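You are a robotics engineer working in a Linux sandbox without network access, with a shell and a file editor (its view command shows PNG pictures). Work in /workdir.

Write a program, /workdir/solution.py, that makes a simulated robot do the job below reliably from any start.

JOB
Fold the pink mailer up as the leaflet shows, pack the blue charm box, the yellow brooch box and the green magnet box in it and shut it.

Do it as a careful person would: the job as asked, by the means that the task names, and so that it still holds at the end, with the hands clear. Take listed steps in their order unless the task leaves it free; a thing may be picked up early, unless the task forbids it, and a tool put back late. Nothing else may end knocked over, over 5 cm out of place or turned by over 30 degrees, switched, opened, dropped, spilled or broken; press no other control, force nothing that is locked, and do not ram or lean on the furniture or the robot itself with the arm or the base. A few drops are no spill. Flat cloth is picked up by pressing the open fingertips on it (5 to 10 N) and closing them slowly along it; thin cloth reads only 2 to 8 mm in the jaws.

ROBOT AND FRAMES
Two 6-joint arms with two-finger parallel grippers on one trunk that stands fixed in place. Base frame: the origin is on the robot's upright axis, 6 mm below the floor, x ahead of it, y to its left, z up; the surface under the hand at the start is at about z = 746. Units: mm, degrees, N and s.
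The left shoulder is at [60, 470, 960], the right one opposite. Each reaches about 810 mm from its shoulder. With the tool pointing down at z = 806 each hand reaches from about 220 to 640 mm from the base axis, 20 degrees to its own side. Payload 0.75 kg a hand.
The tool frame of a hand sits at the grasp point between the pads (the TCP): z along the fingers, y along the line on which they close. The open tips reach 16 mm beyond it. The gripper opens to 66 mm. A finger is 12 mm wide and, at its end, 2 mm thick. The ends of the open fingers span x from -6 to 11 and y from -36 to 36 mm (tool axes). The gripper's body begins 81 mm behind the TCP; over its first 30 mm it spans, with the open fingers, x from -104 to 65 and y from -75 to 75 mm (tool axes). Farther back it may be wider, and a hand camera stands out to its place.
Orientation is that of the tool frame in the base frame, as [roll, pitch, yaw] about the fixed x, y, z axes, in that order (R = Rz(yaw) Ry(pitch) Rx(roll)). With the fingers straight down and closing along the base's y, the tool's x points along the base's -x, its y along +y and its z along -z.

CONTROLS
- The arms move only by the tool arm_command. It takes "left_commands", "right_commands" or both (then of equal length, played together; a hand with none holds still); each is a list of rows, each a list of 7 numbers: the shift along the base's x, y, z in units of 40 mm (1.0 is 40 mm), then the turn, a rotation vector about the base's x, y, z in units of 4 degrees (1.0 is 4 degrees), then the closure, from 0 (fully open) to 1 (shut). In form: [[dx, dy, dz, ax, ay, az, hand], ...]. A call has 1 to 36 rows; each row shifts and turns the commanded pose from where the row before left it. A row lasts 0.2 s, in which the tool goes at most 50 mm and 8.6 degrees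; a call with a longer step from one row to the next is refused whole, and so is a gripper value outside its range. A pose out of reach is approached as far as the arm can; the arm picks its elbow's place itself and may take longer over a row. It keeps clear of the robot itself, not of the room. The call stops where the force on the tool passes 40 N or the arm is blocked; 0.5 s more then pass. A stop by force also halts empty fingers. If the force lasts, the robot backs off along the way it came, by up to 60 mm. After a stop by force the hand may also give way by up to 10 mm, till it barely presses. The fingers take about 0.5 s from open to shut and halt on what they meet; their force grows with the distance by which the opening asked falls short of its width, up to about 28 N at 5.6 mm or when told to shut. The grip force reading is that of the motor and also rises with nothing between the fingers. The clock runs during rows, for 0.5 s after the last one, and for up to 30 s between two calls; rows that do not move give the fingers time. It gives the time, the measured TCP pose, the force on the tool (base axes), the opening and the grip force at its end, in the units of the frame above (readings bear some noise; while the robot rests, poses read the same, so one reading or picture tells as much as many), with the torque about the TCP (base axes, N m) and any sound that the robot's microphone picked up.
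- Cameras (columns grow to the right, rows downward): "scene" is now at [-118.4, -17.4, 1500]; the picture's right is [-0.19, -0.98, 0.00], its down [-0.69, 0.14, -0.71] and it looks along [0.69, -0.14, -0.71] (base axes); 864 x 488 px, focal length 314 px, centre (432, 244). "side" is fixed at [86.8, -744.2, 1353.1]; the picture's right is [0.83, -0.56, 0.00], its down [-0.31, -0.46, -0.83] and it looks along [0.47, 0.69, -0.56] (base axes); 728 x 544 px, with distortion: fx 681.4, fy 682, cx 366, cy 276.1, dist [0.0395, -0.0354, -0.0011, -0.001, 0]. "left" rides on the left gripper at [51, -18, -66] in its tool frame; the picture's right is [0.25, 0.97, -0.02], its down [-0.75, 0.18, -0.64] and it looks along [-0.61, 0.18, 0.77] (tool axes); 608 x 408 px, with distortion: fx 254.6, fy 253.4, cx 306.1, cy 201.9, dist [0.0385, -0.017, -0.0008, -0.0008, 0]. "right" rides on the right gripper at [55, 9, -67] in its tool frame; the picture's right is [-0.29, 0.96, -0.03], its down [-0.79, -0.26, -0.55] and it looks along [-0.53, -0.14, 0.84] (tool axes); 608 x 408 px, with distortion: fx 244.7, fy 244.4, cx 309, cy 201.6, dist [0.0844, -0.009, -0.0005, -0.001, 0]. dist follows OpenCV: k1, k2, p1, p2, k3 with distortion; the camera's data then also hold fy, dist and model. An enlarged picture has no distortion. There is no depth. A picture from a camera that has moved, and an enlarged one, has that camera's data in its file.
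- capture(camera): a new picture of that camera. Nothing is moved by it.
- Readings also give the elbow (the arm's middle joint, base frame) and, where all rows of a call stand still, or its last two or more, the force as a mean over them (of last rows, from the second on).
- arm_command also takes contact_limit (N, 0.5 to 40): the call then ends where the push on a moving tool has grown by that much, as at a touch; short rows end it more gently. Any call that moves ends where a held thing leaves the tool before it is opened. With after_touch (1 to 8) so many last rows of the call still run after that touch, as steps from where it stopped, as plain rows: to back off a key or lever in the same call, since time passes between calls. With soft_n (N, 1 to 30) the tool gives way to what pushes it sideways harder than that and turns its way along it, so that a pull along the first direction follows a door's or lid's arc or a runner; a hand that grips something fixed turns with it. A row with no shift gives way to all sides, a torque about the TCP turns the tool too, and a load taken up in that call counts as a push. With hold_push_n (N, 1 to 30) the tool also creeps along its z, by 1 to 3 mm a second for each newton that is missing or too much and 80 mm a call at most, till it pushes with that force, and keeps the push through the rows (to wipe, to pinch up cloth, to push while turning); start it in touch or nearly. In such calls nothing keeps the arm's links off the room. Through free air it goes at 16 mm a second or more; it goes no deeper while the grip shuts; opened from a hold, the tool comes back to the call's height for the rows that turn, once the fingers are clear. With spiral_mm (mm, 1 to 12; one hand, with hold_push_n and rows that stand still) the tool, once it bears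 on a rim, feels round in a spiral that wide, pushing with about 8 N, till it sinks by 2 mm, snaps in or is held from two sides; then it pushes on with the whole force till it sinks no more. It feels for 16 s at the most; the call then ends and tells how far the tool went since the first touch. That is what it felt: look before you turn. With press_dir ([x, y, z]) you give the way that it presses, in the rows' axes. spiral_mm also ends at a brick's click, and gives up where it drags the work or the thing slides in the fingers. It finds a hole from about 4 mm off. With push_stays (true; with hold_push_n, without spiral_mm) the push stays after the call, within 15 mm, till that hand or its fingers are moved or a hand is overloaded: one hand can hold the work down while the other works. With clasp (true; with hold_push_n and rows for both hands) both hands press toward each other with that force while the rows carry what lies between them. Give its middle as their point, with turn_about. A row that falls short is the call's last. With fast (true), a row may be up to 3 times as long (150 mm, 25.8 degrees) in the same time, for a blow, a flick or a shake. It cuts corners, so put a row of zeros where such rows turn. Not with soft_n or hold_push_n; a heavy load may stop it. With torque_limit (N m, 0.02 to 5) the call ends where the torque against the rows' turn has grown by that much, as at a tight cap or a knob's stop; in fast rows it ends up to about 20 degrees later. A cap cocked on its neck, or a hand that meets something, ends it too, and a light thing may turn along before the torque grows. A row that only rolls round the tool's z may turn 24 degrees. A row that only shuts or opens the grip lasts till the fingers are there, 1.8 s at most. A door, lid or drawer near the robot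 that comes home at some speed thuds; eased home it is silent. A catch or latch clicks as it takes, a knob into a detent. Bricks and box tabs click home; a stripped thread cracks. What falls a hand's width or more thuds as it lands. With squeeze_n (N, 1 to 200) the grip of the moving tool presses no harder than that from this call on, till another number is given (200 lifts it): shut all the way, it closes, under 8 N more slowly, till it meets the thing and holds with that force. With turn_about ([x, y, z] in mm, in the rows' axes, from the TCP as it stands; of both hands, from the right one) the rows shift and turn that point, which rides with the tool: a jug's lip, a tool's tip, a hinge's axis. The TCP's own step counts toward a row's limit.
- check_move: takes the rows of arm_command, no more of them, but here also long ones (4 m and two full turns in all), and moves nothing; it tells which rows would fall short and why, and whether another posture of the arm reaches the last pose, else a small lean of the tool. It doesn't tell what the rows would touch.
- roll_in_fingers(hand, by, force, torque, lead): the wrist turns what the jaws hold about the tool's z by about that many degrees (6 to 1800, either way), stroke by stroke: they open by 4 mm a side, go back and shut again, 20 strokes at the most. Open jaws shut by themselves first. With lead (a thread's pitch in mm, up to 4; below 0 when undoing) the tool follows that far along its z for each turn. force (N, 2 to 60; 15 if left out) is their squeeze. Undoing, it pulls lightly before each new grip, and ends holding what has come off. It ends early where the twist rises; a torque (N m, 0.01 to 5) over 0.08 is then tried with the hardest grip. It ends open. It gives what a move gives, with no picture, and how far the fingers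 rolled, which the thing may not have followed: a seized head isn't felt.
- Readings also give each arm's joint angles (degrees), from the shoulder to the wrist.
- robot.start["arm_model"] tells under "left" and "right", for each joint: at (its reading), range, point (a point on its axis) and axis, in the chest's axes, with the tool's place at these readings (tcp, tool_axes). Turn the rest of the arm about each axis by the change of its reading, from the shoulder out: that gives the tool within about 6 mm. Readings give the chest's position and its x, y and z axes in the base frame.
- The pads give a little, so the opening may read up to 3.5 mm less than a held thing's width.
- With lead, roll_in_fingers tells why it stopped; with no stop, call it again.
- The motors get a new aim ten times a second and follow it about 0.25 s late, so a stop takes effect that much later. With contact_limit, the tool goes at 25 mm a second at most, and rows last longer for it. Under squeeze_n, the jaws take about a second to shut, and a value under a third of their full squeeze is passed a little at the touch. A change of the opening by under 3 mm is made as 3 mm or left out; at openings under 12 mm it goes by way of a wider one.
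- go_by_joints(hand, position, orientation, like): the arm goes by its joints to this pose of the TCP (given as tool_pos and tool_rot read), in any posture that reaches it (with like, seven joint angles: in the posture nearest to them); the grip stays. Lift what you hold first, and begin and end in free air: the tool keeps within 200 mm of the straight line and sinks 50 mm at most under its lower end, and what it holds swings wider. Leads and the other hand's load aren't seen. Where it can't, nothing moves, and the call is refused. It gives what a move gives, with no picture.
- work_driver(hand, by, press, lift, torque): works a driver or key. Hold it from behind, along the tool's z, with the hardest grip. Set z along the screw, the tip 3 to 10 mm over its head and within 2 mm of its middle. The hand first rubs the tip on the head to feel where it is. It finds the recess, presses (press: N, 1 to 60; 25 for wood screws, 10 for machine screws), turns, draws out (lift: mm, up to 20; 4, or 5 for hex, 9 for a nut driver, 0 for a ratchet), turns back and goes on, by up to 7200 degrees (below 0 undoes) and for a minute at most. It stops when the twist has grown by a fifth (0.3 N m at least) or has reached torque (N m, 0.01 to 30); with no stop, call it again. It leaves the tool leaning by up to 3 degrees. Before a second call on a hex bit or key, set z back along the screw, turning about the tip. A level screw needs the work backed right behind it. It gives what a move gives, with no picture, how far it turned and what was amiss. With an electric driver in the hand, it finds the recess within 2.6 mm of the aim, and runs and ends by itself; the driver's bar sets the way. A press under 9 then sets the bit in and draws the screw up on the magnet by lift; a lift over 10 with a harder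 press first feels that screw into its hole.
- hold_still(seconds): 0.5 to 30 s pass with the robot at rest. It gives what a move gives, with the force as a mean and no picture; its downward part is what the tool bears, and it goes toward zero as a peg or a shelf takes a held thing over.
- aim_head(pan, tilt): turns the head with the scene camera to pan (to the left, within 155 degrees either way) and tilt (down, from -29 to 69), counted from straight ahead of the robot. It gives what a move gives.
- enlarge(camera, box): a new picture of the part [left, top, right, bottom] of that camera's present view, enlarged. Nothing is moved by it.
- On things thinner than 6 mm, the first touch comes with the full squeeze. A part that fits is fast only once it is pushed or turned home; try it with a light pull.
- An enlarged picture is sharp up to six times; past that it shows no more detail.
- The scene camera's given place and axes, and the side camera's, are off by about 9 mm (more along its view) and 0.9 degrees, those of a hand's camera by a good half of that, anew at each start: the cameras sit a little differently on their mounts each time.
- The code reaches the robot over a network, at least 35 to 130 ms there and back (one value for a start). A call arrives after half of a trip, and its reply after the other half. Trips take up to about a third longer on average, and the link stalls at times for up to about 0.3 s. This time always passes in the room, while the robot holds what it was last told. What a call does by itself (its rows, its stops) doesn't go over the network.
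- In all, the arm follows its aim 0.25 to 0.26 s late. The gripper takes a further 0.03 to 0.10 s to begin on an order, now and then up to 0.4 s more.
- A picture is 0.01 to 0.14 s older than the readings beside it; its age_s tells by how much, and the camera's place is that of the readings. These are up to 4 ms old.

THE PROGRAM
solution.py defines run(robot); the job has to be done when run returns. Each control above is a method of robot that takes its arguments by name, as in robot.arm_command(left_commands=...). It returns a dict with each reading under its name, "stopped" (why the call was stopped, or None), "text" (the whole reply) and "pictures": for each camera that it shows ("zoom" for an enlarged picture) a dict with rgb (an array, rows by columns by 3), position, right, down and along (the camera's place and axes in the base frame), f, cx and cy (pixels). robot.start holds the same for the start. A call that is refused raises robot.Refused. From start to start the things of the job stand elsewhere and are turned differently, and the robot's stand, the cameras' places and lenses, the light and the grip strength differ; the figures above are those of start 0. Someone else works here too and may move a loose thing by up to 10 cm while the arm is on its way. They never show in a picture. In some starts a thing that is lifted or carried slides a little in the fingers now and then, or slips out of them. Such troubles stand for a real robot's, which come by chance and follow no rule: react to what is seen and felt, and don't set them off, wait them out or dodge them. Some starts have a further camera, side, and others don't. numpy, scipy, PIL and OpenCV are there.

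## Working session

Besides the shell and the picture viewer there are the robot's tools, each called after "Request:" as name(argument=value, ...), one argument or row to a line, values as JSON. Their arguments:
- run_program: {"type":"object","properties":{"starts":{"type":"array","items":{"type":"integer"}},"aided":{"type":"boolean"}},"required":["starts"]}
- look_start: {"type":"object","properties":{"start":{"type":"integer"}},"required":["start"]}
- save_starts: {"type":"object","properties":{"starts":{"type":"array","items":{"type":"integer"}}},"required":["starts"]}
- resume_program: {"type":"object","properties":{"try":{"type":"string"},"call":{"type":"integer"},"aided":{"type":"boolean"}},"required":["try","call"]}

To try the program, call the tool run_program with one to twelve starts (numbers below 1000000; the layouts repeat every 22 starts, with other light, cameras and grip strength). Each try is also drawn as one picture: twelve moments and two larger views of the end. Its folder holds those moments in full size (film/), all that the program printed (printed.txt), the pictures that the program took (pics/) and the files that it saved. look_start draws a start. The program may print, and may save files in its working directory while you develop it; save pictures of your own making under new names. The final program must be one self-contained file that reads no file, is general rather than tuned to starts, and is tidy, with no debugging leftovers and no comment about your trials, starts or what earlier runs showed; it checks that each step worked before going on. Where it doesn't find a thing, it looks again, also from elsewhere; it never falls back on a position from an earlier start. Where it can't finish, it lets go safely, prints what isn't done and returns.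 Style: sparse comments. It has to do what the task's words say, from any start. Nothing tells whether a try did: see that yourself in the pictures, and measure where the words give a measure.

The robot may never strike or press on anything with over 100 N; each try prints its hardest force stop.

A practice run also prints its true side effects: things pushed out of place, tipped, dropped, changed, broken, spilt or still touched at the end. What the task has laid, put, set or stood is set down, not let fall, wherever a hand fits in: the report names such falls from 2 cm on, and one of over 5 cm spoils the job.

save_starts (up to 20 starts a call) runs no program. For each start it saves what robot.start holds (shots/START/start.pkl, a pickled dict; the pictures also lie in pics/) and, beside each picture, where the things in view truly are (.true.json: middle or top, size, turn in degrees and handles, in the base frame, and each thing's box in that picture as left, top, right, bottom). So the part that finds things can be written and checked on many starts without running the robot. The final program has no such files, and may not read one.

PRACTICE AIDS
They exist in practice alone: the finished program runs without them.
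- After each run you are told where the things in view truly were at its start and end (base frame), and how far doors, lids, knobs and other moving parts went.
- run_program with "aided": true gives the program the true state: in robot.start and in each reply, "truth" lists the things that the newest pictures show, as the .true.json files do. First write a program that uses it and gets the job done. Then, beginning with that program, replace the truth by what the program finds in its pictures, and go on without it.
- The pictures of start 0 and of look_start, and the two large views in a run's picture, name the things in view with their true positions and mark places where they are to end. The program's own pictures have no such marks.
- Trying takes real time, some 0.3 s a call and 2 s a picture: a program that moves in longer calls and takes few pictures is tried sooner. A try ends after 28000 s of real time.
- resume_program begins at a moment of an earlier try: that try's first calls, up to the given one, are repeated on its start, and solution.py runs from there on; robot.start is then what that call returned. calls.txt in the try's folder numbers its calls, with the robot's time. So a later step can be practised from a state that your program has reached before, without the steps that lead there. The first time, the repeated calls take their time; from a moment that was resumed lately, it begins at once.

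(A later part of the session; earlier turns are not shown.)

Request:
run_program(
  starts=[78,79,81,83,86,87,66,68,69,70,71,72],
)

```text
start 78: the program ran to its end; ended at 1516 s after 591 calls; force stops 0; side effects: none; picture: runs/090_start78/film.png
truly, at the start (base frame, mm): pink mailer middle [328.0, -362.0, 738.0], turned -75.0 degrees; blue charm box middle [329.0, -16.0, 749.0], turned -96.0 degrees; pink mailer inside top [332.0, -361.0, 739.0], turned -75.0 degrees; yellow brooch box middle [483.0, -66.0, 749.0], turned 97.0 degrees; green magnet box middle [413.0, -34.0, 749.0], turned 94.0 degrees; white order tray middle [405.0, -45.0, 742.0], turned -102.0 degrees; pink mailer left inner wall middle [277.0, -174.0, 738.0], turned to 0.0 degrees (shut 90.0, open 0.0); pink mailer left wall top middle [286.0, -207.0, 738.0], turned to 0.0 degrees (shut 90.0, open 0.0); pink mailer front wall middle [243.0, -385.0, 738.0], turned to 0.0 degrees (shut 90.0, open 0.0); pink mailer left outer wall middle [295.0, -241.0, 738.0], turned to -0.0 degrees (shut 90.0, open 0.0); pink mailer left front ear middle [214.0, -273.0, 738.0], turned to -0.0 degrees (shut 90.0, open 0.0); pink mailer left back ear middle [382.0, -228.0, 738.0], turned to 0.0 degrees (shut 90.0, open 0.0); pink mailer right front ear middle [274.0, -495.0, 738.0], turned to -0.0 degrees (shut 90.0, open 0.0); pink mailer back wall middle [413.0, -339.0, 738.0], turned to -0.0 degrees (shut 90.0, open 0.0); pink mailer right outer wall middle [360.0, -482.0, 738.0], turned to -0.0 degrees (shut 90.0, open 0.0); pink mailer left lid wing middle [469.0, -215.0, 738.0], turned to 0.0 degrees (shut 90.0, open 0.0)
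truly, at the end (base frame, mm): pink mailer middle [404.0, -233.0, 738.0], turned 101.0 degrees; blue charm box middle [414.0, -284.0, 748.0], turned -168.0 degrees; pink mailer inside top [401.0, -234.0, 739.0], turned 101.0 degrees; yellow brooch box middle [398.0, -233.0, 748.0], turned 11.0 degrees; green magnet box middle [389.0, -181.0, 748.0], turned 11.0 degrees; pink mailer left wall top middle [422.0, -321.0, 801.0], turned to 79.8 degrees (shut 90.0, open 0.0); pink mailer left back ear middle [392.0, -327.0, 767.0], turned to 89.5 degrees (shut 90.0, open 0.0); pink mailer left outer wall middle [423.0, -324.0, 769.0], turned to 89.6 degrees (shut 90.0, open 0.0); pink mailer left lid wing middle [419.0, -314.0, 775.0], turned to 89.1 degrees (shut 90.0, open 0.0); pink mailer left inner wall middle [422.0, -317.0, 771.0], turned to 99.5 degrees (shut 90.0, open 0.0); pink mailer left front ear middle [453.0, -315.0, 768.0], turned to 89.5 degrees (shut 90.0, open 0.0); pink mailer lid middle [404.0, -233.0, 798.0], turned to 91.5 degrees (shut 90.0, open 0.0); pink mailer back wall middle [350.0, -244.0, 769.0], turned to 90.9 degrees (shut 90.0, open 0.0); pink mailer tuck flap middle [457.0, -222.0, 768.0], turned to 88.1 degrees (shut 90.0, open 0.0); pink mailer front wall middle [460.0, -222.0, 769.0], turned to 89.4 degrees (shut 90.0, open 0.0); pink mailer right wall top middle [387.0, -144.0, 800.0], turned to 94.6 degrees (shut 90.0, open 0.0)
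truly, parts that move: pink mailer left inner wall turns from 90 (shut) to 0 (open) degrees: 0 at the start, 0 to 111.5 on the way, 99.5 at the end; pink mailer left wall top turns from 90 (shut) to 0 (open) degrees: 0 at the start, -0.3 to 98.7 on the way, 79.8 at the end; pink mailer front wall turns from 90 (shut) to 0 (open) degrees: 0 at the start, 0 to 148.2 on the way, 89.4 at the end; pink mailer left outer wall turns from 90 (shut) to 0 (open) degrees: -0 at the start, -5.5 to 90.4 on the way, 89.6 at the end; pink mailer left front ear turns from 90 (shut) to 0 (open) degrees: -0 at the start, -27.8 to 150.5 on the way, 89.5 at the end; pink mailer left back ear turns from 90 (shut) to 0 (open) degrees: 0 at the start, -52.9 to 151.7 on the way, 89.5 at the end; pink mailer right front ear turns from 90 (shut) to 0 (open) degrees: -0 at the start, -27.8 to 151.3 on the way, 89.5 at the end; pink mailer back wall turns from 90 (shut) to 0 (open) degrees: -0 at the start, -1.3 to 91.8 on the way, 90.9 at the end
The mailer is folded, packed and shut.

start 79: the program ran to its end; ended at 1605 s after 634 calls; force stops 0; side effects: order tray was pushed out of place; picture: runs/090_start79/film.png
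truly, at the start (base frame, mm): pink mailer middle [353.0, -433.0, 751.0], turned -53.0 degrees; blue charm box middle [414.0, 86.0, 762.0], turned 133.0 degrees; pink mailer inside top [356.0, -430.0, 752.0], turned -53.0 degrees; yellow brooch box middle [371.0, 16.0, 762.0], turned 30.0 degrees; green magnet box middle [333.0, -46.0, 762.0], turned -44.0 degrees; white order tray middle [360.0, 26.0, 756.0], turned -29.0 degrees; pink mailer left inner wall middle [236.0, -278.0, 751.0], turned to 0.0 degrees (shut 90.0, open 0.0); pink mailer left lid wing middle [429.0, -243.0, 751.0], turned to 0.0 degrees (shut 90.0, open 0.0); pink mailer left back ear middle [353.0, -289.0, 751.0], turned to 0.0 degrees (shut 90.0, open 0.0); pink mailer left wall top middle [256.0, -305.0, 751.0], turned to 0.0 degrees (shut 90.0, open 0.0); pink mailer back wall middle [423.0, -380.0, 751.0], turned to -0.0 degrees (shut 90.0, open 0.0); pink mailer right outer wall middle [428.0, -533.0, 751.0], turned to -0.0 degrees (shut 90.0, open 0.0); pink mailer right back ear middle [491.0, -472.0, 751.0], turned to 0.0 degrees (shut 90.0, open 0.0); pink mailer left outer wall middle [277.0, -333.0, 751.0], turned to -0.0 degrees (shut 90.0, open 0.0); pink mailer front wall middle [283.0, -486.0, 751.0], turned to 0.0 degrees (shut 90.0, open 0.0); apple doll arm middle [547.0, 87.0, 770.0], turned -104.0 degrees
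truly, at the end (base frame, mm): pink mailer middle [394.0, -198.0, 751.0], turned 89.0 degrees; blue charm box middle [392.0, -199.0, 761.0], turned -1.0 degrees; pink mailer inside top [390.0, -198.0, 752.0], turned 89.0 degrees; yellow brooch box middle [392.0, -148.0, 761.0], turned -1.0 degrees; green magnet box middle [390.0, -250.0, 761.0], turned 177.0 degrees; pink mailer left wall top middle [393.0, -288.0, 814.0], turned to 80.2 degrees (shut 90.0, open 0.0); pink mailer left back ear middle [362.0, -288.0, 780.0], turned to 89.5 degrees (shut 90.0, open 0.0); pink mailer left outer wall middle [393.0, -292.0, 782.0], turned to 89.6 degrees (shut 90.0, open 0.0); pink mailer left lid wing middle [391.0, -281.0, 788.0], turned to 89.1 degrees (shut 90.0, open 0.0); pink mailer left inner wall middle [393.0, -285.0, 784.0], turned to 99.1 degrees (shut 90.0, open 0.0); pink mailer left front ear middle [424.0, -289.0, 781.0], turned to 89.5 degrees (shut 90.0, open 0.0); pink mailer lid middle [393.0, -198.0, 811.0], turned to 91.5 degrees (shut 90.0, open 0.0); pink mailer back wall middle [338.0, -198.0, 782.0], turned to 90.9 degrees (shut 90.0, open 0.0); pink mailer tuck flap middle [447.0, -199.0, 781.0], turned to 88.1 degrees (shut 90.0, open 0.0); pink mailer front wall middle [450.0, -199.0, 782.0], turned to 89.5 degrees (shut 90.0, open 0.0); mailer leaflet middle [706.0, -485.0, 882.0], turned -121.0 degrees
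truly, parts that move: pink mailer left inner wall turns from 90 (shut) to 0 (open) degrees: 0 at the start, 0 to 100.3 on the way, 99.1 at the end; pink mailer left lid wing turns from 90 (shut) to 0 (open) degrees: 0 at the start, 0 to 147 on the way, 89.1 at the end; pink mailer left back ear turns from 90 (shut) to 0 (open) degrees: 0 at the start, -77.4 to 152 on the way, 89.5 at the end; pink mailer left wall top turns from 90 (shut) to 0 (open) degrees: 0 at the start, -0.4 to 98.7 on the way, 80.2 at the end; pink mailer back wall turns from 90 (shut) to 0 (open) degrees: -0 at the start, -0.3 to 91.9 on the way, 90.9 at the end; pink mailer right outer wall turns from 90 (shut) to 0 (open) degrees: -0 at the start, -0.2 to 90.4 on the way, 89.6 at the end; pink mailer right back ear turns from 90 (shut) to 0 (open) degrees: 0 at the start, -76.4 to 156.6 on the way, 89.5 at the end; pink mailer left outer wall turns from 90 (shut) to 0 (open) degrees: -0 at the start, -10.6 to 90.4 on the way, 89.6 at the end
The mailer is folded, packed and shut.

start 81: the program ran to its end; ended at 1310 s after 540 calls; force stops 0; side effects: none; picture: runs/090_start81/film.png
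truly, at the start (base frame, mm): pink mailer middle [469.0, -234.0, 747.0], turned -113.0 degrees; blue charm box middle [454.0, 153.0, 759.0], turned -159.0 degrees; pink mailer inside top [473.0, -235.0, 749.0], turned -113.0 degrees; yellow brooch box middle [463.0, 219.0, 759.0], turned -158.0 degrees; green magnet box middle [421.0, 80.0, 759.0], turned 20.0 degrees; pink mailer front wall middle [388.0, -200.0, 747.0], turned to 0.0 degrees (shut 90.0, open 0.0); pink mailer left front ear middle [434.0, -94.0, 747.0], turned to -0.0 degrees (shut 90.0, open 0.0); pink mailer right front ear middle [345.0, -306.0, 747.0], turned to -0.0 degrees (shut 90.0, open 0.0); white order tray middle [446.0, 155.0, 752.0], turned 173.0 degrees; pink mailer left outer wall middle [518.0, -118.0, 747.0], turned to -0.0 degrees (shut 90.0, open 0.0); pink mailer right outer wall middle [421.0, -349.0, 747.0], turned to -0.0 degrees (shut 90.0, open 0.0); pink mailer left wall top middle [531.0, -86.0, 747.0], turned to 0.0 degrees (shut 90.0, open 0.0); pink mailer back wall middle [550.0, -268.0, 747.0], turned to -0.0 degrees (shut 90.0, open 0.0); pink mailer right wall top middle [407.0, -381.0, 747.0], turned to 0.0 degrees (shut 90.0, open 0.0); pink mailer left inner wall middle [545.0, -55.0, 747.0], turned to 0.0 degrees (shut 90.0, open 0.0); pink mailer left back ear middle [594.0, -161.0, 747.0], turned to 0.0 degrees (shut 90.0, open 0.0)
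truly, at the end (base frame, mm): pink mailer middle [385.0, -135.0, 747.0], turned 104.0 degrees; blue charm box middle [454.0, 153.0, 759.0], turned -159.0 degrees; pink mailer inside top [381.0, -136.0, 749.0], turned 104.0 degrees; yellow brooch box middle [463.0, 219.0, 759.0], turned -158.0 degrees; green magnet box middle [395.0, -184.0, 757.0], turned -166.0 degrees; pink mailer left lid wing middle [324.0, -236.0, 864.0], turned to 87.3 degrees (shut 90.0, open 0.0); pink mailer tuck flap middle [258.0, -166.0, 907.0], turned to 70.4 degrees (shut 90.0, open 0.0); pink mailer left wall top middle [406.0, -223.0, 811.0], turned to 79.7 degrees (shut 90.0, open 0.0); pink mailer left back ear middle [376.0, -230.0, 777.0], turned to 89.5 degrees (shut 90.0, open 0.0); pink mailer left outer wall middle [407.0, -226.0, 779.0], turned to 89.6 degrees (shut 90.0, open 0.0); pink mailer lid middle [289.0, -158.0, 846.0], turned to -50.2 degrees (shut 90.0, open 0.0); pink mailer left inner wall middle [406.0, -219.0, 781.0], turned to 99.5 degrees (shut 90.0, open 0.0); pink mailer left front ear middle [437.0, -215.0, 777.0], turned to 89.5 degrees (shut 90.0, open 0.0); pink mailer back wall middle [330.0, -148.0, 779.0], turned to 90.2 degrees (shut 90.0, open 0.0); pink mailer right lid wing middle [284.0, -75.0, 864.0], turned to 88.4 degrees (shut 90.0, open 0.0); teal t-shirt middle [587.0, -682.0, 768.0], its own corners (two of the hem, then the upper outer ends) [[535.0, -699.0, 749.0], [592.0, -676.0, 748.0], [613.0, -746.0, 747.0], [555.0, -563.0, 747.0]], the middle of its top edge [636.0, -651.0, 748.0], 22% lying open
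truly, parts that move: pink mailer front wall turns from 90 (shut) to 0 (open) degrees: 0 at the start, 0 to 146.7 on the way, 90.5 at the end; pink mailer left front ear turns from 90 (shut) to 0 (open) degrees: -0 at the start, -24.1 to 148.9 on the way, 89.5 at the end; pink mailer right front ear turns from 90 (shut) to 0 (open) degrees: -0 at the start, -24.1 to 151.3 on the way, 89.5 at the end; pink mailer left outer wall turns from 90 (shut) to 0 (open) degrees: -0 at the start, -10 to 90.3 on the way, 89.6 at the end; pink mailer right outer wall turns from 90 (shut) to 0 (open) degrees: -0 at the start, -0.2 to 90.5 on the way, 89.6 at the end; pink mailer left wall top turns from 90 (shut) to 0 (open) degrees: 0 at the start, -0.7 to 97.8 on the way, 79.7 at the end; pink mailer back wall turns from 90 (shut) to 0 (open) degrees: -0 at the start, -0.4 to 91.9 on the way, 90.2 at the end; pink mailer right wall top turns from 90 (shut) to 0 (open) degrees: 0 at the start, -0.4 to 97.9 on the way, 94.8 at the end
Setback: the blue charm box has moved
Setback: the blue charm box has moved
Setback: the blue charm box has moved
Setback: the blue charm box has moved
Setback: the blue charm box has moved
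Setback: the blue charm box has moved
Setback: could not hand the blue charm box over
Not done: could not hand the blue charm box over. The mailer is not packed or shut.

start 83: the program ran to its end; ended at 1403 s after 555 calls; force stops 1, the hardest at 40 N; side effects: none; picture: runs/090_start83/film.png
truly, at the start (base frame, mm): pink mailer middle [333.0, -138.0, 745.0], turned -79.0 degrees; blue charm box middle [324.0, 245.0, 757.0], turned -154.0 degrees; pink mailer inside top [337.0, -137.0, 746.0], turned -79.0 degrees; yellow brooch box middle [317.0, 311.0, 757.0], turned 34.0 degrees; green magnet box middle [346.0, 181.0, 757.0], turned -169.0 degrees; apple doll arm middle [456.0, 354.0, 765.0], turned -85.0 degrees; red hat flower middle [540.0, 309.0, 761.0], turned -85.0 degrees; pink doll bodice middle [463.0, 435.0, 768.0], turned -85.0 degrees; yellow doll collar middle [539.0, 375.0, 759.0], turned -85.0 degrees; plain doll arm middle [521.0, 448.0, 762.0], turned -85.0 degrees; yellow doll hat middle [624.0, 341.0, 769.0], turned -85.0 degrees; pink mailer left outer wall middle [308.0, -16.0, 745.0], turned to -0.0 degrees (shut 90.0, open 0.0); doll head middle [621.0, 438.0, 784.0], turned -85.0 degrees; pink mailer left back ear middle [395.0, -8.0, 745.0], turned to 0.0 degrees (shut 90.0, open 0.0); pink mailer back wall middle [419.0, -120.0, 745.0], turned to -0.0 degrees (shut 90.0, open 0.0); pink mailer left wall top middle [301.0, 19.0, 745.0], turned to 0.0 degrees (shut 90.0, open 0.0)
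truly, at the end (base frame, mm): pink mailer middle [400.0, -157.0, 745.0], turned 102.0 degrees; blue charm box middle [324.0, 245.0, 757.0], turned -154.0 degrees; pink mailer inside top [396.0, -158.0, 746.0], turned 102.0 degrees; yellow brooch box middle [317.0, 311.0, 757.0], turned 34.0 degrees; green magnet box middle [407.0, -209.0, 756.0], turned -168.0 degrees; pink mailer left lid wing middle [335.0, -256.0, 861.0], turned to 87.8 degrees (shut 90.0, open 0.0); pink doll bodice middle [463.0, 435.0, 768.0], turned -85.0 degrees; apple doll arm middle [456.0, 354.0, 765.0], turned -85.0 degrees; round doll plinth middle [499.0, 560.0, 803.0], turned -85.0 degrees; pink mailer tuck flap middle [272.0, -185.0, 905.0], turned to 69.3 degrees (shut 90.0, open 0.0); plain doll arm middle [521.0, 448.0, 762.0], turned -85.0 degrees; pink mailer left wall top middle [419.0, -245.0, 808.0], turned to 79.8 degrees (shut 90.0, open 0.0); pink mailer left back ear middle [388.0, -252.0, 775.0], turned to 89.5 degrees (shut 90.0, open 0.0); pink mailer left outer wall middle [420.0, -249.0, 776.0], turned to 89.6 degrees (shut 90.0, open 0.0); doll work board middle [534.0, 563.0, 753.0], turned -85.0 degrees; yellow doll collar middle [539.0, 375.0, 759.0], turned -85.0 degrees
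truly, parts that move: pink mailer left outer wall turns from 90 (shut) to 0 (open) degrees: -0 at the start, -3.9 to 90.4 on the way, 89.6 at the end; pink mailer left back ear turns from 90 (shut) to 0 (open) degrees: 0 at the start, -77.6 to 152.5 on the way, 89.5 at the end; pink mailer back wall turns from 90 (shut) to 0 (open) degrees: -0 at the start, -0.3 to 93.1 on the way, 89.4 at the end; pink mailer left wall top turns from 90 (shut) to 0 (open) degrees: 0 at the start, -0.4 to 98.6 on the way, 79.8 at the end; pink mailer left front ear turns from 90 (shut) to 0 (open) degrees: -0 at the start, -28.2 to 149.6 on the way, 89.5 at the end; pink mailer left inner wall turns from 90 (shut) to 0 (open) degrees: 0 at the start, 0 to 111.8 on the way, 99.5 at the end; pink mailer front wall turns from 90 (shut) to 0 (open) degrees: 0 at the start, -0.1 to 148.6 on the way, 90.5 at the end; pink mailer left lid wing turns from 90 (shut) to 0 (open) degrees: 0 at the start, 0 to 148.1 on the way, 87.8 at the end
Setback: the right arm was stopped in row 17 (right hand): the force on the tool passed its limit at 40 N (the readings are from after the stop); the commanded pose is now the measured one
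Setback: the blue charm box has moved
Setback: the blue charm box has moved
Setback: the blue charm box has moved
Setback: the blue charm box has moved
Setback: the blue charm box has moved
Setback: the blue charm box has moved
Setback: could not hand the blue charm box over
Not done: could not hand the blue charm box over. The mailer is not packed or shut.

start 86: the program ran to its end; ended at 1262 s after 492 calls; force stops 1, the hardest at 40 N; side effects: none; picture: runs/090_start86/film.png
truly, at the start (base frame, mm): pink mailer middle [378.0, -159.0, 738.0], turned -94.0 degrees; blue charm box middle [413.0, 171.0, 749.0], turned 142.0 degrees; pink mailer inside top [382.0, -160.0, 740.0], turned -94.0 degrees; yellow brooch box middle [276.0, 110.0, 749.0], turned 105.0 degrees; green magnet box middle [336.0, 129.0, 749.0], turned 107.0 degrees; white order tray middle [340.0, 142.0, 742.0], turned -80.0 degrees; apple doll arm middle [416.0, 331.0, 758.0], turned -75.0 degrees; pink mailer front wall middle [290.0, -153.0, 738.0], turned to 0.0 degrees (shut 90.0, open 0.0); pink mailer right outer wall middle [369.0, -284.0, 738.0], turned to -0.0 degrees (shut 90.0, open 0.0); pink mailer back wall middle [466.0, -166.0, 738.0], turned to -0.0 degrees (shut 90.0, open 0.0); red hat flower middle [507.0, 301.0, 755.0], turned -75.0 degrees; pink mailer right front ear middle [283.0, -268.0, 738.0], turned to -0.0 degrees (shut 90.0, open 0.0); pink mailer left inner wall middle [391.0, 34.0, 738.0], turned to 0.0 degrees (shut 90.0, open 0.0); pink mailer right back ear middle [456.0, -280.0, 738.0], turned to 0.0 degrees (shut 90.0, open 0.0); pink mailer right wall top middle [366.0, -319.0, 738.0], turned to 0.0 degrees (shut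 90.0, open 0.0); pink mailer left outer wall middle [386.0, -35.0, 738.0], turned to -0.0 degrees (shut 90.0, open 0.0)
truly, at the end (base frame, mm): pink mailer middle [405.0, -108.0, 738.0], turned 91.0 degrees; blue charm box middle [413.0, 171.0, 749.0], turned 142.0 degrees; pink mailer inside top [401.0, -108.0, 740.0], turned 91.0 degrees; yellow brooch box middle [257.0, 133.0, 749.0], turned 105.0 degrees; green magnet box middle [336.0, 129.0, 749.0], turned 107.0 degrees; pink doll bodice middle [409.0, 414.0, 762.0], turned -75.0 degrees; round doll plinth middle [422.0, 545.0, 797.0], turned -75.0 degrees; plain doll arm middle [464.0, 437.0, 755.0], turned -75.0 degrees; apple doll arm middle [416.0, 331.0, 758.0], turned -75.0 degrees; doll work board middle [457.0, 555.0, 747.0], turned -75.0 degrees; yellow doll collar middle [496.0, 367.0, 753.0], turned -75.0 degrees; doll head middle [566.0, 444.0, 778.0], turned -75.0 degrees; pink mailer left lid wing middle [326.0, -192.0, 856.0], turned to 87.3 degrees (shut 90.0, open 0.0); red hat flower middle [507.0, 301.0, 755.0], turned -75.0 degrees; orange clay cat middle [557.0, 581.0, 766.0], turned -75.0 degrees; white petticoat middle [413.0, 703.0, 753.0], turned -75.0 degrees
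truly, parts that move: pink mailer front wall turns from 90 (shut) to 0 (open) degrees: 0 at the start, 0 to 148.5 on the way, 90.3 at the end; pink mailer right outer wall turns from 90 (shut) to 0 (open) degrees: -0 at the start, -0 to 90.4 on the way, 89.6 at the end; pink mailer back wall turns from 90 (shut) to 0 (open) degrees: -0 at the start, -0.4 to 91.9 on the way, 90.3 at the end; pink mailer right front ear turns from 90 (shut) to 0 (open) degrees: -0 at the start, -27.9 to 151.5 on the way, 89.5 at the end; pink mailer left inner wall turns from 90 (shut) to 0 (open) degrees: 0 at the start, 0 to 110.7 on the way, 99.8 at the end; pink mailer right back ear turns from 90 (shut) to 0 (open) degrees: 0 at the start, -59.6 to 155.3 on the way, 89.5 at the end; pink mailer right wall top turns from 90 (shut) to 0 (open) degrees: 0 at the start, -0.3 to 97.8 on the way, 94.7 at the end; pink mailer left outer wall turns from 90 (shut) to 0 (open) degrees: -0 at the start, -11.2 to 90.4 on the way, 89.7 at the end
Setback: the right arm was stopped in row 7 (right hand): the force on the tool passed its limit at 40 N (the readings are from after the stop); the commanded pose is now the measured one
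Setback: the hand has no clear way
Setback: the yellow brooch box has moved
Setback: the yellow brooch box has moved
Setback: the yellow brooch box has moved
Setback: the yellow brooch box has moved
Setback: the yellow brooch box has moved
Setback: the yellow brooch box has moved
Setback: could not pack the yellow brooch box
Not done: could not pack the yellow brooch box. The mailer is not packed or shut.

start 87: the program ran to its end; ended at 1680 s after 661 calls; force stops 1, the hardest at 40 N; side effects: none; picture: runs/090_start87/film.png
truly, at the start (base frame, mm): pink mailer middle [430.0, -229.0, 736.0], turned -94.0 degrees; blue charm box middle [357.0, 211.0, 747.0], turned 145.0 degrees; pink mailer inside top [434.0, -230.0, 738.0], turned -94.0 degrees; yellow brooch box middle [387.0, 67.0, 747.0], turned -127.0 degrees; green magnet box middle [377.0, 139.0, 747.0], turned -168.0 degrees; pink mailer left front ear middle [352.0, -108.0, 736.0], turned to -0.0 degrees (shut 90.0, open 0.0); white order tray middle [377.0, 139.0, 740.0], turned -164.0 degrees; pink mailer front wall middle [343.0, -223.0, 736.0], turned to 0.0 degrees (shut 90.0, open 0.0); pink mailer left outer wall middle [439.0, -105.0, 736.0], turned to -0.0 degrees (shut 90.0, open 0.0); pink mailer left wall top middle [442.0, -70.0, 736.0], turned to 0.0 degrees (shut 90.0, open 0.0); pink mailer left inner wall middle [444.0, -36.0, 736.0], turned to 0.0 degrees (shut 90.0, open 0.0); pink mailer right front ear middle [336.0, -338.0, 736.0], turned to -0.0 degrees (shut 90.0, open 0.0); pink mailer left back ear middle [525.0, -121.0, 736.0], turned to 0.0 degrees (shut 90.0, open 0.0); pink mailer back wall middle [518.0, -236.0, 736.0], turned to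 -0.0 degrees (shut 90.0, open 0.0); pink mailer right outer wall middle [421.0, -354.0, 736.0], turned to -0.0 degrees (shut 90.0, open 0.0); pink mailer right wall top middle [419.0, -389.0, 736.0], turned to 0.0 degrees (shut 90.0, open 0.0)
truly, at the end (base frame, mm): pink mailer middle [397.0, -145.0, 736.0], turned 103.0 degrees; blue charm box middle [358.0, 210.0, 747.0], turned 145.0 degrees; pink mailer inside top [393.0, -146.0, 738.0], turned 103.0 degrees; yellow brooch box middle [400.0, -194.0, 746.0], turned 8.0 degrees; green magnet box middle [397.0, 79.0, 747.0], turned -120.0 degrees; pink mailer left lid wing middle [333.0, -244.0, 853.0], turned to 88.0 degrees (shut 90.0, open 0.0); pink mailer tuck flap middle [270.0, -173.0, 896.0], turned to 70.3 degrees (shut 90.0, open 0.0); pink mailer left wall top middle [417.0, -233.0, 800.0], turned to 79.9 degrees (shut 90.0, open 0.0); pink mailer left back ear middle [386.0, -240.0, 767.0], turned to 89.5 degrees (shut 90.0, open 0.0); pink mailer left outer wall middle [417.0, -236.0, 768.0], turned to 89.6 degrees (shut 90.0, open 0.0); pink mailer left inner wall middle [416.0, -229.0, 770.0], turned to 99.3 degrees (shut 90.0, open 0.0); pink mailer lid middle [301.0, -166.0, 835.0], turned to -49.7 degrees (shut 90.0, open 0.0); pink mailer left front ear middle [447.0, -226.0, 766.0], turned to 89.5 degrees (shut 90.0, open 0.0); round doll plinth middle [587.0, 480.0, 795.0], turned -83.0 degrees; pink doll bodice middle [556.0, 356.0, 761.0], turned -83.0 degrees; pink mailer back wall middle [342.0, -157.0, 768.0], turned to 89.9 degrees (shut 90.0, open 0.0)
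truly, parts that move: pink mailer left front ear turns from 90 (shut) to 0 (open) degrees: -0 at the start, -29.6 to 150.8 on the way, 89.5 at the end; pink mailer front wall turns from 90 (shut) to 0 (open) degrees: 0 at the start, 0 to 148.9 on the way, 90.5 at the end; pink mailer left outer wall turns from 90 (shut) to 0 (open) degrees: -0 at the start, -7.3 to 90.3 on the way, 89.6 at the end; pink mailer left wall top turns from 90 (shut) to 0 (open) degrees: 0 at the start, -0.4 to 98.3 on the way, 79.9 at the end; pink mailer left inner wall turns from 90 (shut) to 0 (open) degrees: 0 at the start, 0 to 110.5 on the way, 99.3 at the end; pink mailer right front ear turns from 90 (shut) to 0 (open) degrees: -0 at the start, -29.6 to 149.6 on the way, 89.5 at the end; pink mailer left back ear turns from 90 (shut) to 0 (open) degrees: 0 at the start, -78.1 to 152.9 on the way, 89.5 at the end; pink mailer back wall turns from 90 (shut) to 0 (open) degrees: -0 at the start, -0.3 to 92.4 on the way, 89.9 at the end
Setback: the right arm was stopped in row 5 (right hand): the force on the tool passed its limit at 40 N (the readings are from after the stop); the commanded pose is now the measured one
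Setback: the right arm was stopped in row 14 (right hand): the held thing left the tool; the commanded pose is now the measured one
Setback: could not hand the green magnet box over
Not done: could not hand the green magnet box over. The mailer is not packed or shut.

start 66: the program ran to its end; ended at 1016 s after 401 calls; force stops 0; side effects: none; picture: runs/090_start66/film.png
truly, at the start (base frame, mm): pink mailer middle [407.0, -212.0, 747.0], turned -87.0 degrees; blue charm box middle [514.0, 93.0, 759.0], turned -51.0 degrees; pink mailer inside top [411.0, -212.0, 749.0], turned -87.0 degrees; yellow brooch box middle [340.0, 71.0, 759.0], turned -22.0 degrees; green magnet box middle [420.0, 90.0, 759.0], turned 131.0 degrees; white order tray middle [423.0, 79.0, 752.0], turned -85.0 degrees; pink mailer left inner wall middle [397.0, -18.0, 747.0], turned to 0.0 degrees (shut 90.0, open 0.0); pink mailer left wall top middle [398.0, -52.0, 747.0], turned to 0.0 degrees (shut 90.0, open 0.0); pink mailer left outer wall middle [400.0, -87.0, 747.0], turned to -0.0 degrees (shut 90.0, open 0.0); pink mailer left front ear middle [314.0, -102.0, 747.0], turned to -0.0 degrees (shut 90.0, open 0.0); pink mailer front wall middle [320.0, -217.0, 747.0], turned to 0.0 degrees (shut 90.0, open 0.0); apple doll arm middle [542.0, 261.0, 767.0], turned -87.0 degrees; pink mailer left back ear middle [487.0, -92.0, 747.0], turned to 0.0 degrees (shut 90.0, open 0.0); pink mailer right front ear middle [327.0, -332.0, 747.0], turned to -0.0 degrees (shut 90.0, open 0.0); pink mailer right outer wall middle [414.0, -337.0, 747.0], turned to -0.0 degrees (shut 90.0, open 0.0); pink mailer back wall middle [495.0, -207.0, 747.0], turned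 to -0.0 degrees (shut 90.0, open 0.0)
truly, at the end (base frame, mm): pink mailer middle [422.0, -161.0, 747.0], turned 103.0 degrees; blue charm box middle [514.0, 93.0, 759.0], turned -51.0 degrees; pink mailer inside top [418.0, -162.0, 749.0], turned 103.0 degrees; yellow brooch box middle [340.0, 71.0, 759.0], turned -22.0 degrees; green magnet box middle [420.0, 90.0, 759.0], turned 131.0 degrees; pink mailer left lid wing middle [350.0, -286.0, 845.0], turned to 1.1 degrees (shut 90.0, open 0.0); pink mailer tuck flap middle [263.0, -198.0, 897.0], turned to 0.1 degrees (shut 90.0, open 0.0); pink mailer left wall top middle [443.0, -249.0, 811.0], turned to 83.5 degrees (shut 90.0, open 0.0); pink mailer left back ear middle [412.0, -256.0, 777.0], turned to 89.5 degrees (shut 90.0, open 0.0); pink mailer left outer wall middle [444.0, -252.0, 779.0], turned to 89.6 degrees (shut 90.0, open 0.0); pink mailer lid middle [326.0, -184.0, 845.0], turned to -51.4 degrees (shut 90.0, open 0.0); pink mailer left inner wall middle [442.0, -245.0, 780.0], turned to 95.8 degrees (shut 90.0, open 0.0); round doll plinth middle [585.0, 451.0, 804.0], turned -87.0 degrees; pink doll bodice middle [549.0, 336.0, 771.0], turned -87.0 degrees; pink mailer left front ear middle [473.0, -242.0, 777.0], turned to 89.5 degrees (shut 90.0, open 0.0); doll work board middle [618.0, 453.0, 755.0], turned -87.0 degrees
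truly, parts that move: pink mailer left inner wall turns from 90 (shut) to 0 (open) degrees: 0 at the start, 0 to 100.2 on the way, 95.8 at the end; pink mailer left wall top turns from 90 (shut) to 0 (open) degrees: 0 at the start, -0.4 to 98.6 on the way, 83.5 at the end; pink mailer left outer wall turns from 90 (shut) to 0 (open) degrees: -0 at the start, -7.5 to 90.4 on the way, 89.6 at the end; pink mailer left front ear turns from 90 (shut) to 0 (open) degrees: -0 at the start, -26.6 to 150.1 on the way, 89.5 at the end; pink mailer front wall turns from 90 (shut) to 0 (open) degrees: 0 at the start, 0 to 147.6 on the way, 90.3 at the end; pink mailer left back ear turns from 90 (shut) to 0 (open) degrees: 0 at the start, -63 to 153 on the way, 89.5 at the end; pink mailer right front ear turns from 90 (shut) to 0 (open) degrees: -0 at the start, -26.6 to 150.3 on the way, 89.5 at the end; pink mailer right outer wall turns from 90 (shut) to 0 (open) degrees: -0 at the start, -0 to 90.4 on the way, 89.6 at the end
Setback: could not roll the left inner wall in
Not done: could not roll the left inner wall in. The mailer is not folded or packed or shut.

start 68: the program ran to its end; ended at 1608 s after 650 calls; force stops 3, the hardest at 44 N; side effects: none; picture: runs/090_start68/film.png
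truly, at the start (base frame, mm): pink mailer middle [372.0, -267.0, 734.0], turned -108.0 degrees; blue charm box middle [302.0, 51.0, 745.0], turned 89.0 degrees; pink mailer inside top [376.0, -268.0, 735.0], turned -108.0 degrees; yellow brooch box middle [371.0, 60.0, 745.0], turned 106.0 degrees; green magnet box middle [230.0, 27.0, 745.0], turned -87.0 degrees; white order tray middle [299.0, 47.0, 738.0], turned -89.0 degrees; pink mailer left inner wall middle [431.0, -82.0, 734.0], turned to 0.0 degrees (shut 90.0, open 0.0); pink mailer left wall top middle [421.0, -114.0, 734.0], turned to 0.0 degrees (shut 90.0, open 0.0); pink mailer left front ear middle [324.0, -131.0, 734.0], turned to -0.0 degrees (shut 90.0, open 0.0); pink mailer left outer wall middle [410.0, -147.0, 734.0], turned to -0.0 degrees (shut 90.0, open 0.0); pink mailer right back ear middle [420.0, -402.0, 734.0], turned to 0.0 degrees (shut 90.0, open 0.0); apple doll arm middle [432.0, 223.0, 755.0], turned -87.0 degrees; pink mailer back wall middle [456.0, -293.0, 734.0], turned to -0.0 degrees (shut 90.0, open 0.0); red hat flower middle [512.0, 176.0, 750.0], turned -87.0 degrees; pink mailer left back ear middle [490.0, -183.0, 734.0], turned to 0.0 degrees (shut 90.0, open 0.0); pink mailer right outer wall middle [334.0, -386.0, 734.0], turned to -0.0 degrees (shut 90.0, open 0.0)
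truly, at the end (base frame, mm): pink mailer middle [364.0, -122.0, 734.0], turned 92.0 degrees; blue charm box middle [302.0, 51.0, 745.0], turned 89.0 degrees; pink mailer inside top [360.0, -122.0, 735.0], turned 92.0 degrees; yellow brooch box middle [371.0, 60.0, 745.0], turned 106.0 degrees; green magnet box middle [230.0, 27.0, 745.0], turned -87.0 degrees; round doll plinth middle [480.0, 425.0, 791.0], turned -87.0 degrees; pink mailer left lid wing middle [287.0, -209.0, 851.0], turned to 87.8 degrees (shut 90.0, open 0.0); pink doll bodice middle [441.0, 302.0, 759.0], turned -87.0 degrees; white petticoat middle [503.0, 576.0, 749.0], turned -87.0 degrees; doll work board middle [515.0, 426.0, 742.0], turned -87.0 degrees; pink mailer left wall top middle [368.0, -212.0, 797.0], turned to 79.9 degrees (shut 90.0, open 0.0); plain doll arm middle [498.0, 314.0, 751.0], turned -87.0 degrees; pink mailer left outer wall middle [368.0, -216.0, 765.0], turned to 89.6 degrees (shut 90.0, open 0.0); pink mailer left back ear middle [337.0, -214.0, 764.0], turned to 89.5 degrees (shut 90.0, open 0.0); pink mailer left inner wall middle [368.0, -209.0, 767.0], turned to 99.3 degrees (shut 90.0, open 0.0); pink mailer left front ear middle [399.0, -211.0, 764.0], turned to 89.5 degrees (shut 90.0, open 0.0)
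truly, parts that move: pink mailer left inner wall turns from 90 (shut) to 0 (open) degrees: 0 at the start, 0 to 100.6 on the way, 99.3 at the end; pink mailer left wall top turns from 90 (shut) to 0 (open) degrees: 0 at the start, -0.4 to 98.7 on the way, 79.9 at the end; pink mailer left front ear turns from 90 (shut) to 0 (open) degrees: -0 at the start, -31.1 to 147.3 on the way, 89.5 at the end; pink mailer left outer wall turns from 90 (shut) to 0 (open) degrees: -0 at the start, -4.4 to 90.4 on the way, 89.6 at the end; pink mailer right back ear turns from 90 (shut) to 0 (open) degrees: 0 at the start, -74.9 to 154.6 on the way, 89.5 at the end; pink mailer back wall turns from 90 (shut) to 0 (open) degrees: -0 at the start, -0.2 to 92.2 on the way, 90.5 at the end; pink mailer left back ear turns from 90 (shut) to 0 (open) degrees: 0 at the start, -76.7 to 154.9 on the way, 89.5 at the end; pink mailer right outer wall turns from 90 (shut) to 0 (open) degrees: -0 at the start, -0.1 to 90.4 on the way, 89.6 at the end
Setback: the right arm was stopped in row 6 (right hand): the force on the tool passed its limit at 43 N (the readings are from after the stop); the commanded pose is now the measured one
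Setback: the right arm was stopped in row 17 (right hand): the force on the tool passed its limit at 40 N (the readings are from after the stop); the commanded pose is now the measured one
Setback: the right arm was stopped in row 6 (right hand): the force on the tool passed its limit at 44 N (the readings are from after the stop); the commanded pose is now the measured one
Setback: the green magnet box cannot be found
Setback: the green magnet box cannot be found
Setback: the green magnet box cannot be found
Setback: the green magnet box cannot be found
Setback: the green magnet box cannot be found
Setback: the green magnet box cannot be found
Setback: could not look for the boxes
Not done: could not look for the boxes. The mailer is not packed or shut.

start 69: the program ran to its end; ended at 1386 s after 563 calls; force stops 1, the hardest at 40 N; side effects: order tray was pushed out of place; picture: runs/090_start69/film.png
truly, at the start (base frame, mm): pink mailer middle [404.0, -231.0, 735.0], turned -104.0 degrees; blue charm box middle [519.0, 42.0, 746.0], turned -116.0 degrees; pink mailer inside top [408.0, -232.0, 736.0], turned -104.0 degrees; yellow brooch box middle [358.0, 82.0, 746.0], turned -101.0 degrees; green magnet box middle [436.0, 68.0, 746.0], turned 82.0 degrees; white order tray middle [440.0, 60.0, 739.0], turned 79.0 degrees; pink mailer right back ear middle [460.0, -363.0, 735.0], turned to 0.0 degrees (shut 90.0, open 0.0); pink mailer back wall middle [489.0, -252.0, 735.0], turned to -0.0 degrees (shut 90.0, open 0.0); pink mailer right outer wall middle [374.0, -352.0, 735.0], turned to -0.0 degrees (shut 90.0, open 0.0); pink mailer right lid wing middle [548.0, -375.0, 735.0], turned to 0.0 degrees (shut 90.0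, open 0.0); pink mailer right wall top middle [366.0, -386.0, 735.0], turned to 0.0 degrees (shut 90.0, open 0.0); pink mailer left inner wall middle [450.0, -42.0, 735.0], turned to 0.0 degrees (shut 90.0, open 0.0); pink mailer lid middle [573.0, -273.0, 735.0], turned to -0.0 degrees (shut 90.0, open 0.0); pink mailer right inner wall middle [357.0, -419.0, 735.0], turned to 0.0 degrees (shut 90.0, open 0.0); pink mailer left front ear middle [347.0, -99.0, 735.0], turned to -0.0 degrees (shut 90.0, open 0.0); pink mailer left wall top middle [442.0, -76.0, 735.0], turned to 0.0 degrees (shut 90.0, open 0.0)
truly, at the end (base frame, mm): pink mailer middle [399.0, -169.0, 735.0], turned 101.0 degrees; blue charm box middle [465.0, -5.0, 746.0], turned -104.0 degrees; pink mailer inside top [395.0, -170.0, 736.0], turned 101.0 degrees; yellow brooch box middle [399.0, -221.0, 745.0], turned -169.0 degrees; green magnet box middle [379.0, 1.0, 746.0], turned 95.0 degrees; pink mailer left lid wing middle [337.0, -267.0, 852.0], turned to 87.8 degrees (shut 90.0, open 0.0); pink mailer tuck flap middle [272.0, -195.0, 900.0], turned to 61.0 degrees (shut 90.0, open 0.0); pink mailer left wall top middle [417.0, -258.0, 798.0], turned to 80.0 degrees (shut 90.0, open 0.0); pink doll bodice middle [510.0, 363.0, 760.0], turned -86.0 degrees; pink mailer left back ear middle [387.0, -264.0, 765.0], turned to 89.5 degrees (shut 90.0, open 0.0); round doll plinth middle [547.0, 489.0, 791.0], turned -86.0 degrees; pink mailer left outer wall middle [418.0, -261.0, 766.0], turned to 89.6 degrees (shut 90.0, open 0.0); pink mailer left inner wall middle [416.0, -254.0, 768.0], turned to 99.3 degrees (shut 90.0, open 0.0); pink mailer lid middle [305.0, -189.0, 835.0], turned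 to -47.4 degrees (shut 90.0, open 0.0); pink mailer left front ear middle [448.0, -251.0, 765.0], turned to 89.5 degrees (shut 90.0, open 0.0); apple doll arm middle [502.0, 282.0, 756.0], turned -86.0 degrees
truly, parts that move: pink mailer right back ear turns from 90 (shut) to 0 (open) degrees: 0 at the start, -58.3 to 155.2 on the way, 89.5 at the end; pink mailer back wall turns from 90 (shut) to 0 (open) degrees: -0 at the start, -0.4 to 92 on the way, 90.4 at the end; pink mailer right outer wall turns from 90 (shut) to 0 (open) degrees: -0 at the start, -0 to 90.4 on the way, 89.6 at the end; pink mailer right lid wing turns from 90 (shut) to 0 (open) degrees: 0 at the start, -7.9 to 148.9 on the way, 88.5 at the end; pink mailer right wall top turns from 90 (shut) to 0 (open) degrees: 0 at the start, -0.3 to 97.8 on the way, 95 at the end; pink mailer left inner wall turns from 90 (shut) to 0 (open) degrees: 0 at the start, 0 to 111.2 on the way, 99.3 at the end; pink mailer lid turns from 90 (shut) to 0 (open) degrees: -0 at the start, -81.8 to 10.3 on the way, -47.4 at the end; pink mailer right inner wall turns from 90 (shut) to 0 (open) degrees: 0 at the start, -0.2 to 110.4 on the way, 84.3 at the end
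Setback: the right arm was stopped in row 6 (right hand): the force on the tool passed its limit at 40 N (the readings are from after the stop); the commanded pose is now the measured one
Setback: the mailer has moved
Setback: the yellow brooch box is not between the fingers
Setback: the yellow brooch box cannot be found
Setback: the yellow brooch box cannot be found
Setback: the yellow brooch box cannot be found
Setback: the yellow brooch box cannot be found
Setback: the yellow brooch box cannot be found
Setback: the yellow brooch box cannot be found
Setback: the yellow brooch box cannot be found
Setback: could not look for the boxes
Not done: could not look for the boxes. The mailer is not packed or shut.

start 70: the program ran to its end; ended at 838 s after 325 calls; force stops 2, the hardest at 40 N; side effects: mailer is still touched; mailer right inner is still touched; picture: runs/090_start70/film.png
truly, at the start (base frame, mm): pink mailer middle [352.0, -175.0, 738.0], turned -107.0 degrees; blue charm box middle [356.0, 130.0, 749.0], turned -27.0 degrees; pink mailer inside top [356.0, -176.0, 739.0], turned -107.0 degrees; yellow brooch box middle [433.0, 106.0, 749.0], turned 86.0 degrees; green magnet box middle [269.0, 134.0, 749.0], turned 88.0 degrees; pink mailer right back ear middle [400.0, -310.0, 738.0], turned to 0.0 degrees (shut 90.0, open 0.0); pink mailer back wall middle [436.0, -201.0, 738.0], turned to -0.0 degrees (shut 90.0, open 0.0); pink mailer right lid wing middle [487.0, -328.0, 738.0], turned to 0.0 degrees (shut 90.0, open 0.0); pink mailer right outer wall middle [314.0, -294.0, 738.0], turned to -0.0 degrees (shut 90.0, open 0.0); pink mailer lid middle [518.0, -227.0, 738.0], turned to -0.0 degrees (shut 90.0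, open 0.0); pink mailer right wall top middle [304.0, -327.0, 738.0], turned to 0.0 degrees (shut 90.0, open 0.0); pink mailer right inner wall middle [294.0, -360.0, 738.0], turned to 0.0 degrees (shut 90.0, open 0.0); white order tray middle [344.0, 126.0, 742.0], turned -96.0 degrees; pink mailer right front ear middle [235.0, -258.0, 738.0], turned to -0.0 degrees (shut 90.0, open 0.0); pink mailer left back ear middle [469.0, -91.0, 738.0], turned to 0.0 degrees (shut 90.0, open 0.0); pink mailer tuck flap middle [597.0, -252.0, 738.0], turned to -0.0 degrees (shut 90.0, open 0.0)
truly, at the end (base frame, mm): pink mailer middle [312.0, -560.0, 935.0], turned 52.0 degrees; blue charm box middle [356.0, 130.0, 749.0], turned -27.0 degrees; pink mailer inside top [311.0, -556.0, 933.0], turned 52.0 degrees; yellow brooch box middle [433.0, 106.0, 749.0], turned 86.0 degrees; green magnet box middle [269.0, 134.0, 749.0], turned 88.0 degrees; pink mailer right outer wall middle [324.0, -497.0, 1018.0], turned to 76.1 degrees (shut 90.0, open 0.0); pink mailer right back ear middle [325.0, -475.0, 990.0], turned to 87.4 degrees (shut 90.0, open 0.0); pink mailer right inner wall middle [289.0, -499.0, 1006.0], turned to 87.0 degrees (shut 90.0, open 0.0); pink mailer right wall top middle [296.0, -481.0, 1031.0], turned to 33.4 degrees (shut 90.0, open 0.0); pink mailer right front ear middle [315.0, -527.0, 1030.0], turned to 89.2 degrees (shut 90.0, open 0.0); pink mailer back wall middle [293.0, -503.0, 906.0], turned to 85.2 degrees (shut 90.0, open 0.0); pink mailer front wall middle [274.0, -593.0, 977.0], turned to 88.3 degrees (shut 90.0, open 0.0); pink mailer right lid wing middle [291.0, -388.0, 968.0], turned to 2.2 degrees (shut 90.0, open 0.0); pink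 mailer lid middle [249.0, -442.0, 888.0], turned to -56.3 degrees (shut 90.0, open 0.0); pink mailer left back ear middle [254.0, -548.0, 812.0], turned to -36.6 degrees (shut 90.0, open 0.0); pink mailer tuck flap middle [225.0, -371.0, 853.0], turned to 0.4 degrees (shut 90.0, open 0.0)
truly, parts that move: pink mailer right back ear turns from 90 (shut) to 0 (open) degrees: 0 at the start, -63.4 to 155.5 on the way, 87.4 at the end; pink mailer back wall turns from 90 (shut) to 0 (open) degrees: -0 at the start, -0.6 to 91.4 on the way, 85.2 at the end; pink mailer right lid wing turns from 90 (shut) to 0 (open) degrees: 0 at the start, -7.3 to 40.7 on the way, 2.2 at the end; pink mailer right outer wall turns from 90 (shut) to 0 (open) degrees: -0 at the start, -0.2 to 90.4 on the way, 76.1 at the end; pink mailer lid turns from 90 (shut) to 0 (open) degrees: -0 at the start, -83.9 to 11.8 on the way, -56.3 at the end; pink mailer right wall top turns from 90 (shut) to 0 (open) degrees: 0 at the start, -0.3 to 72.7 on the way, 33.4 at the end; pink mailer right inner wall turns from 90 (shut) to 0 (open) degrees: 0 at the start, -0.3 to 132.2 on the way, 87 at the end; pink mailer right front ear turns from 90 (shut) to 0 (open) degrees: -0 at the start, -27.8 to 150.7 on the way, 89.2 at the end
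Setback: the right arm was stopped in row 6 (right hand): the force on the tool passed its limit at 40 N (the readings are from after the stop); the commanded pose is now the measured one
Setback: the right arm was stopped in row 6 (right hand): the force on the tool passed its limit at 40 N (the readings are from after the stop); the commanded pose is now the measured one
Setback: the mailer cannot be made out
Setback: the mailer cannot be made out
Setback: the mailer cannot be made out
Setback: the mailer cannot be made out
Not done: the mailer cannot be made out. The mailer is not folded or packed or shut.

start 71: the program ran to its end; ended at 1593 s after 626 calls; force stops 0; side effects: none; picture: runs/090_start71/film.png
truly, at the start (base frame, mm): pink mailer middle [306.0, -220.0, 736.0], turned -100.0 degrees; blue charm box middle [308.0, 103.0, 748.0], turned -125.0 degrees; pink mailer inside top [310.0, -221.0, 738.0], turned -100.0 degrees; yellow brooch box middle [350.0, 237.0, 748.0], turned 151.0 degrees; green magnet box middle [330.0, 182.0, 748.0], turned -22.0 degrees; pink mailer lid middle [478.0, -251.0, 736.0], turned to -0.0 degrees (shut 90.0, open 0.0); pink mailer back wall middle [393.0, -236.0, 736.0], turned to -0.0 degrees (shut 90.0, open 0.0); pink mailer right lid wing middle [459.0, -355.0, 736.0], turned to 0.0 degrees (shut 90.0, open 0.0); pink mailer right back ear middle [371.0, -349.0, 736.0], turned to 0.0 degrees (shut 90.0, open 0.0); pink mailer tuck flap middle [559.0, -266.0, 736.0], turned to -0.0 degrees (shut 90.0, open 0.0); pink mailer left lid wing middle [496.0, -147.0, 736.0], turned to 0.0 degrees (shut 90.0, open 0.0); white order tray middle [330.0, 182.0, 741.0], turned -23.0 degrees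; pink mailer left back ear middle [411.0, -122.0, 736.0], turned to 0.0 degrees (shut 90.0, open 0.0); pink mailer right outer wall middle [284.0, -343.0, 736.0], turned to -0.0 degrees (shut 90.0, open 0.0); pink mailer left inner wall middle [340.0, -29.0, 736.0], turned to 0.0 degrees (shut 90.0, open 0.0); pink mailer right wall top middle [278.0, -378.0, 736.0], turned to 0.0 degrees (shut 90.0, open 0.0)
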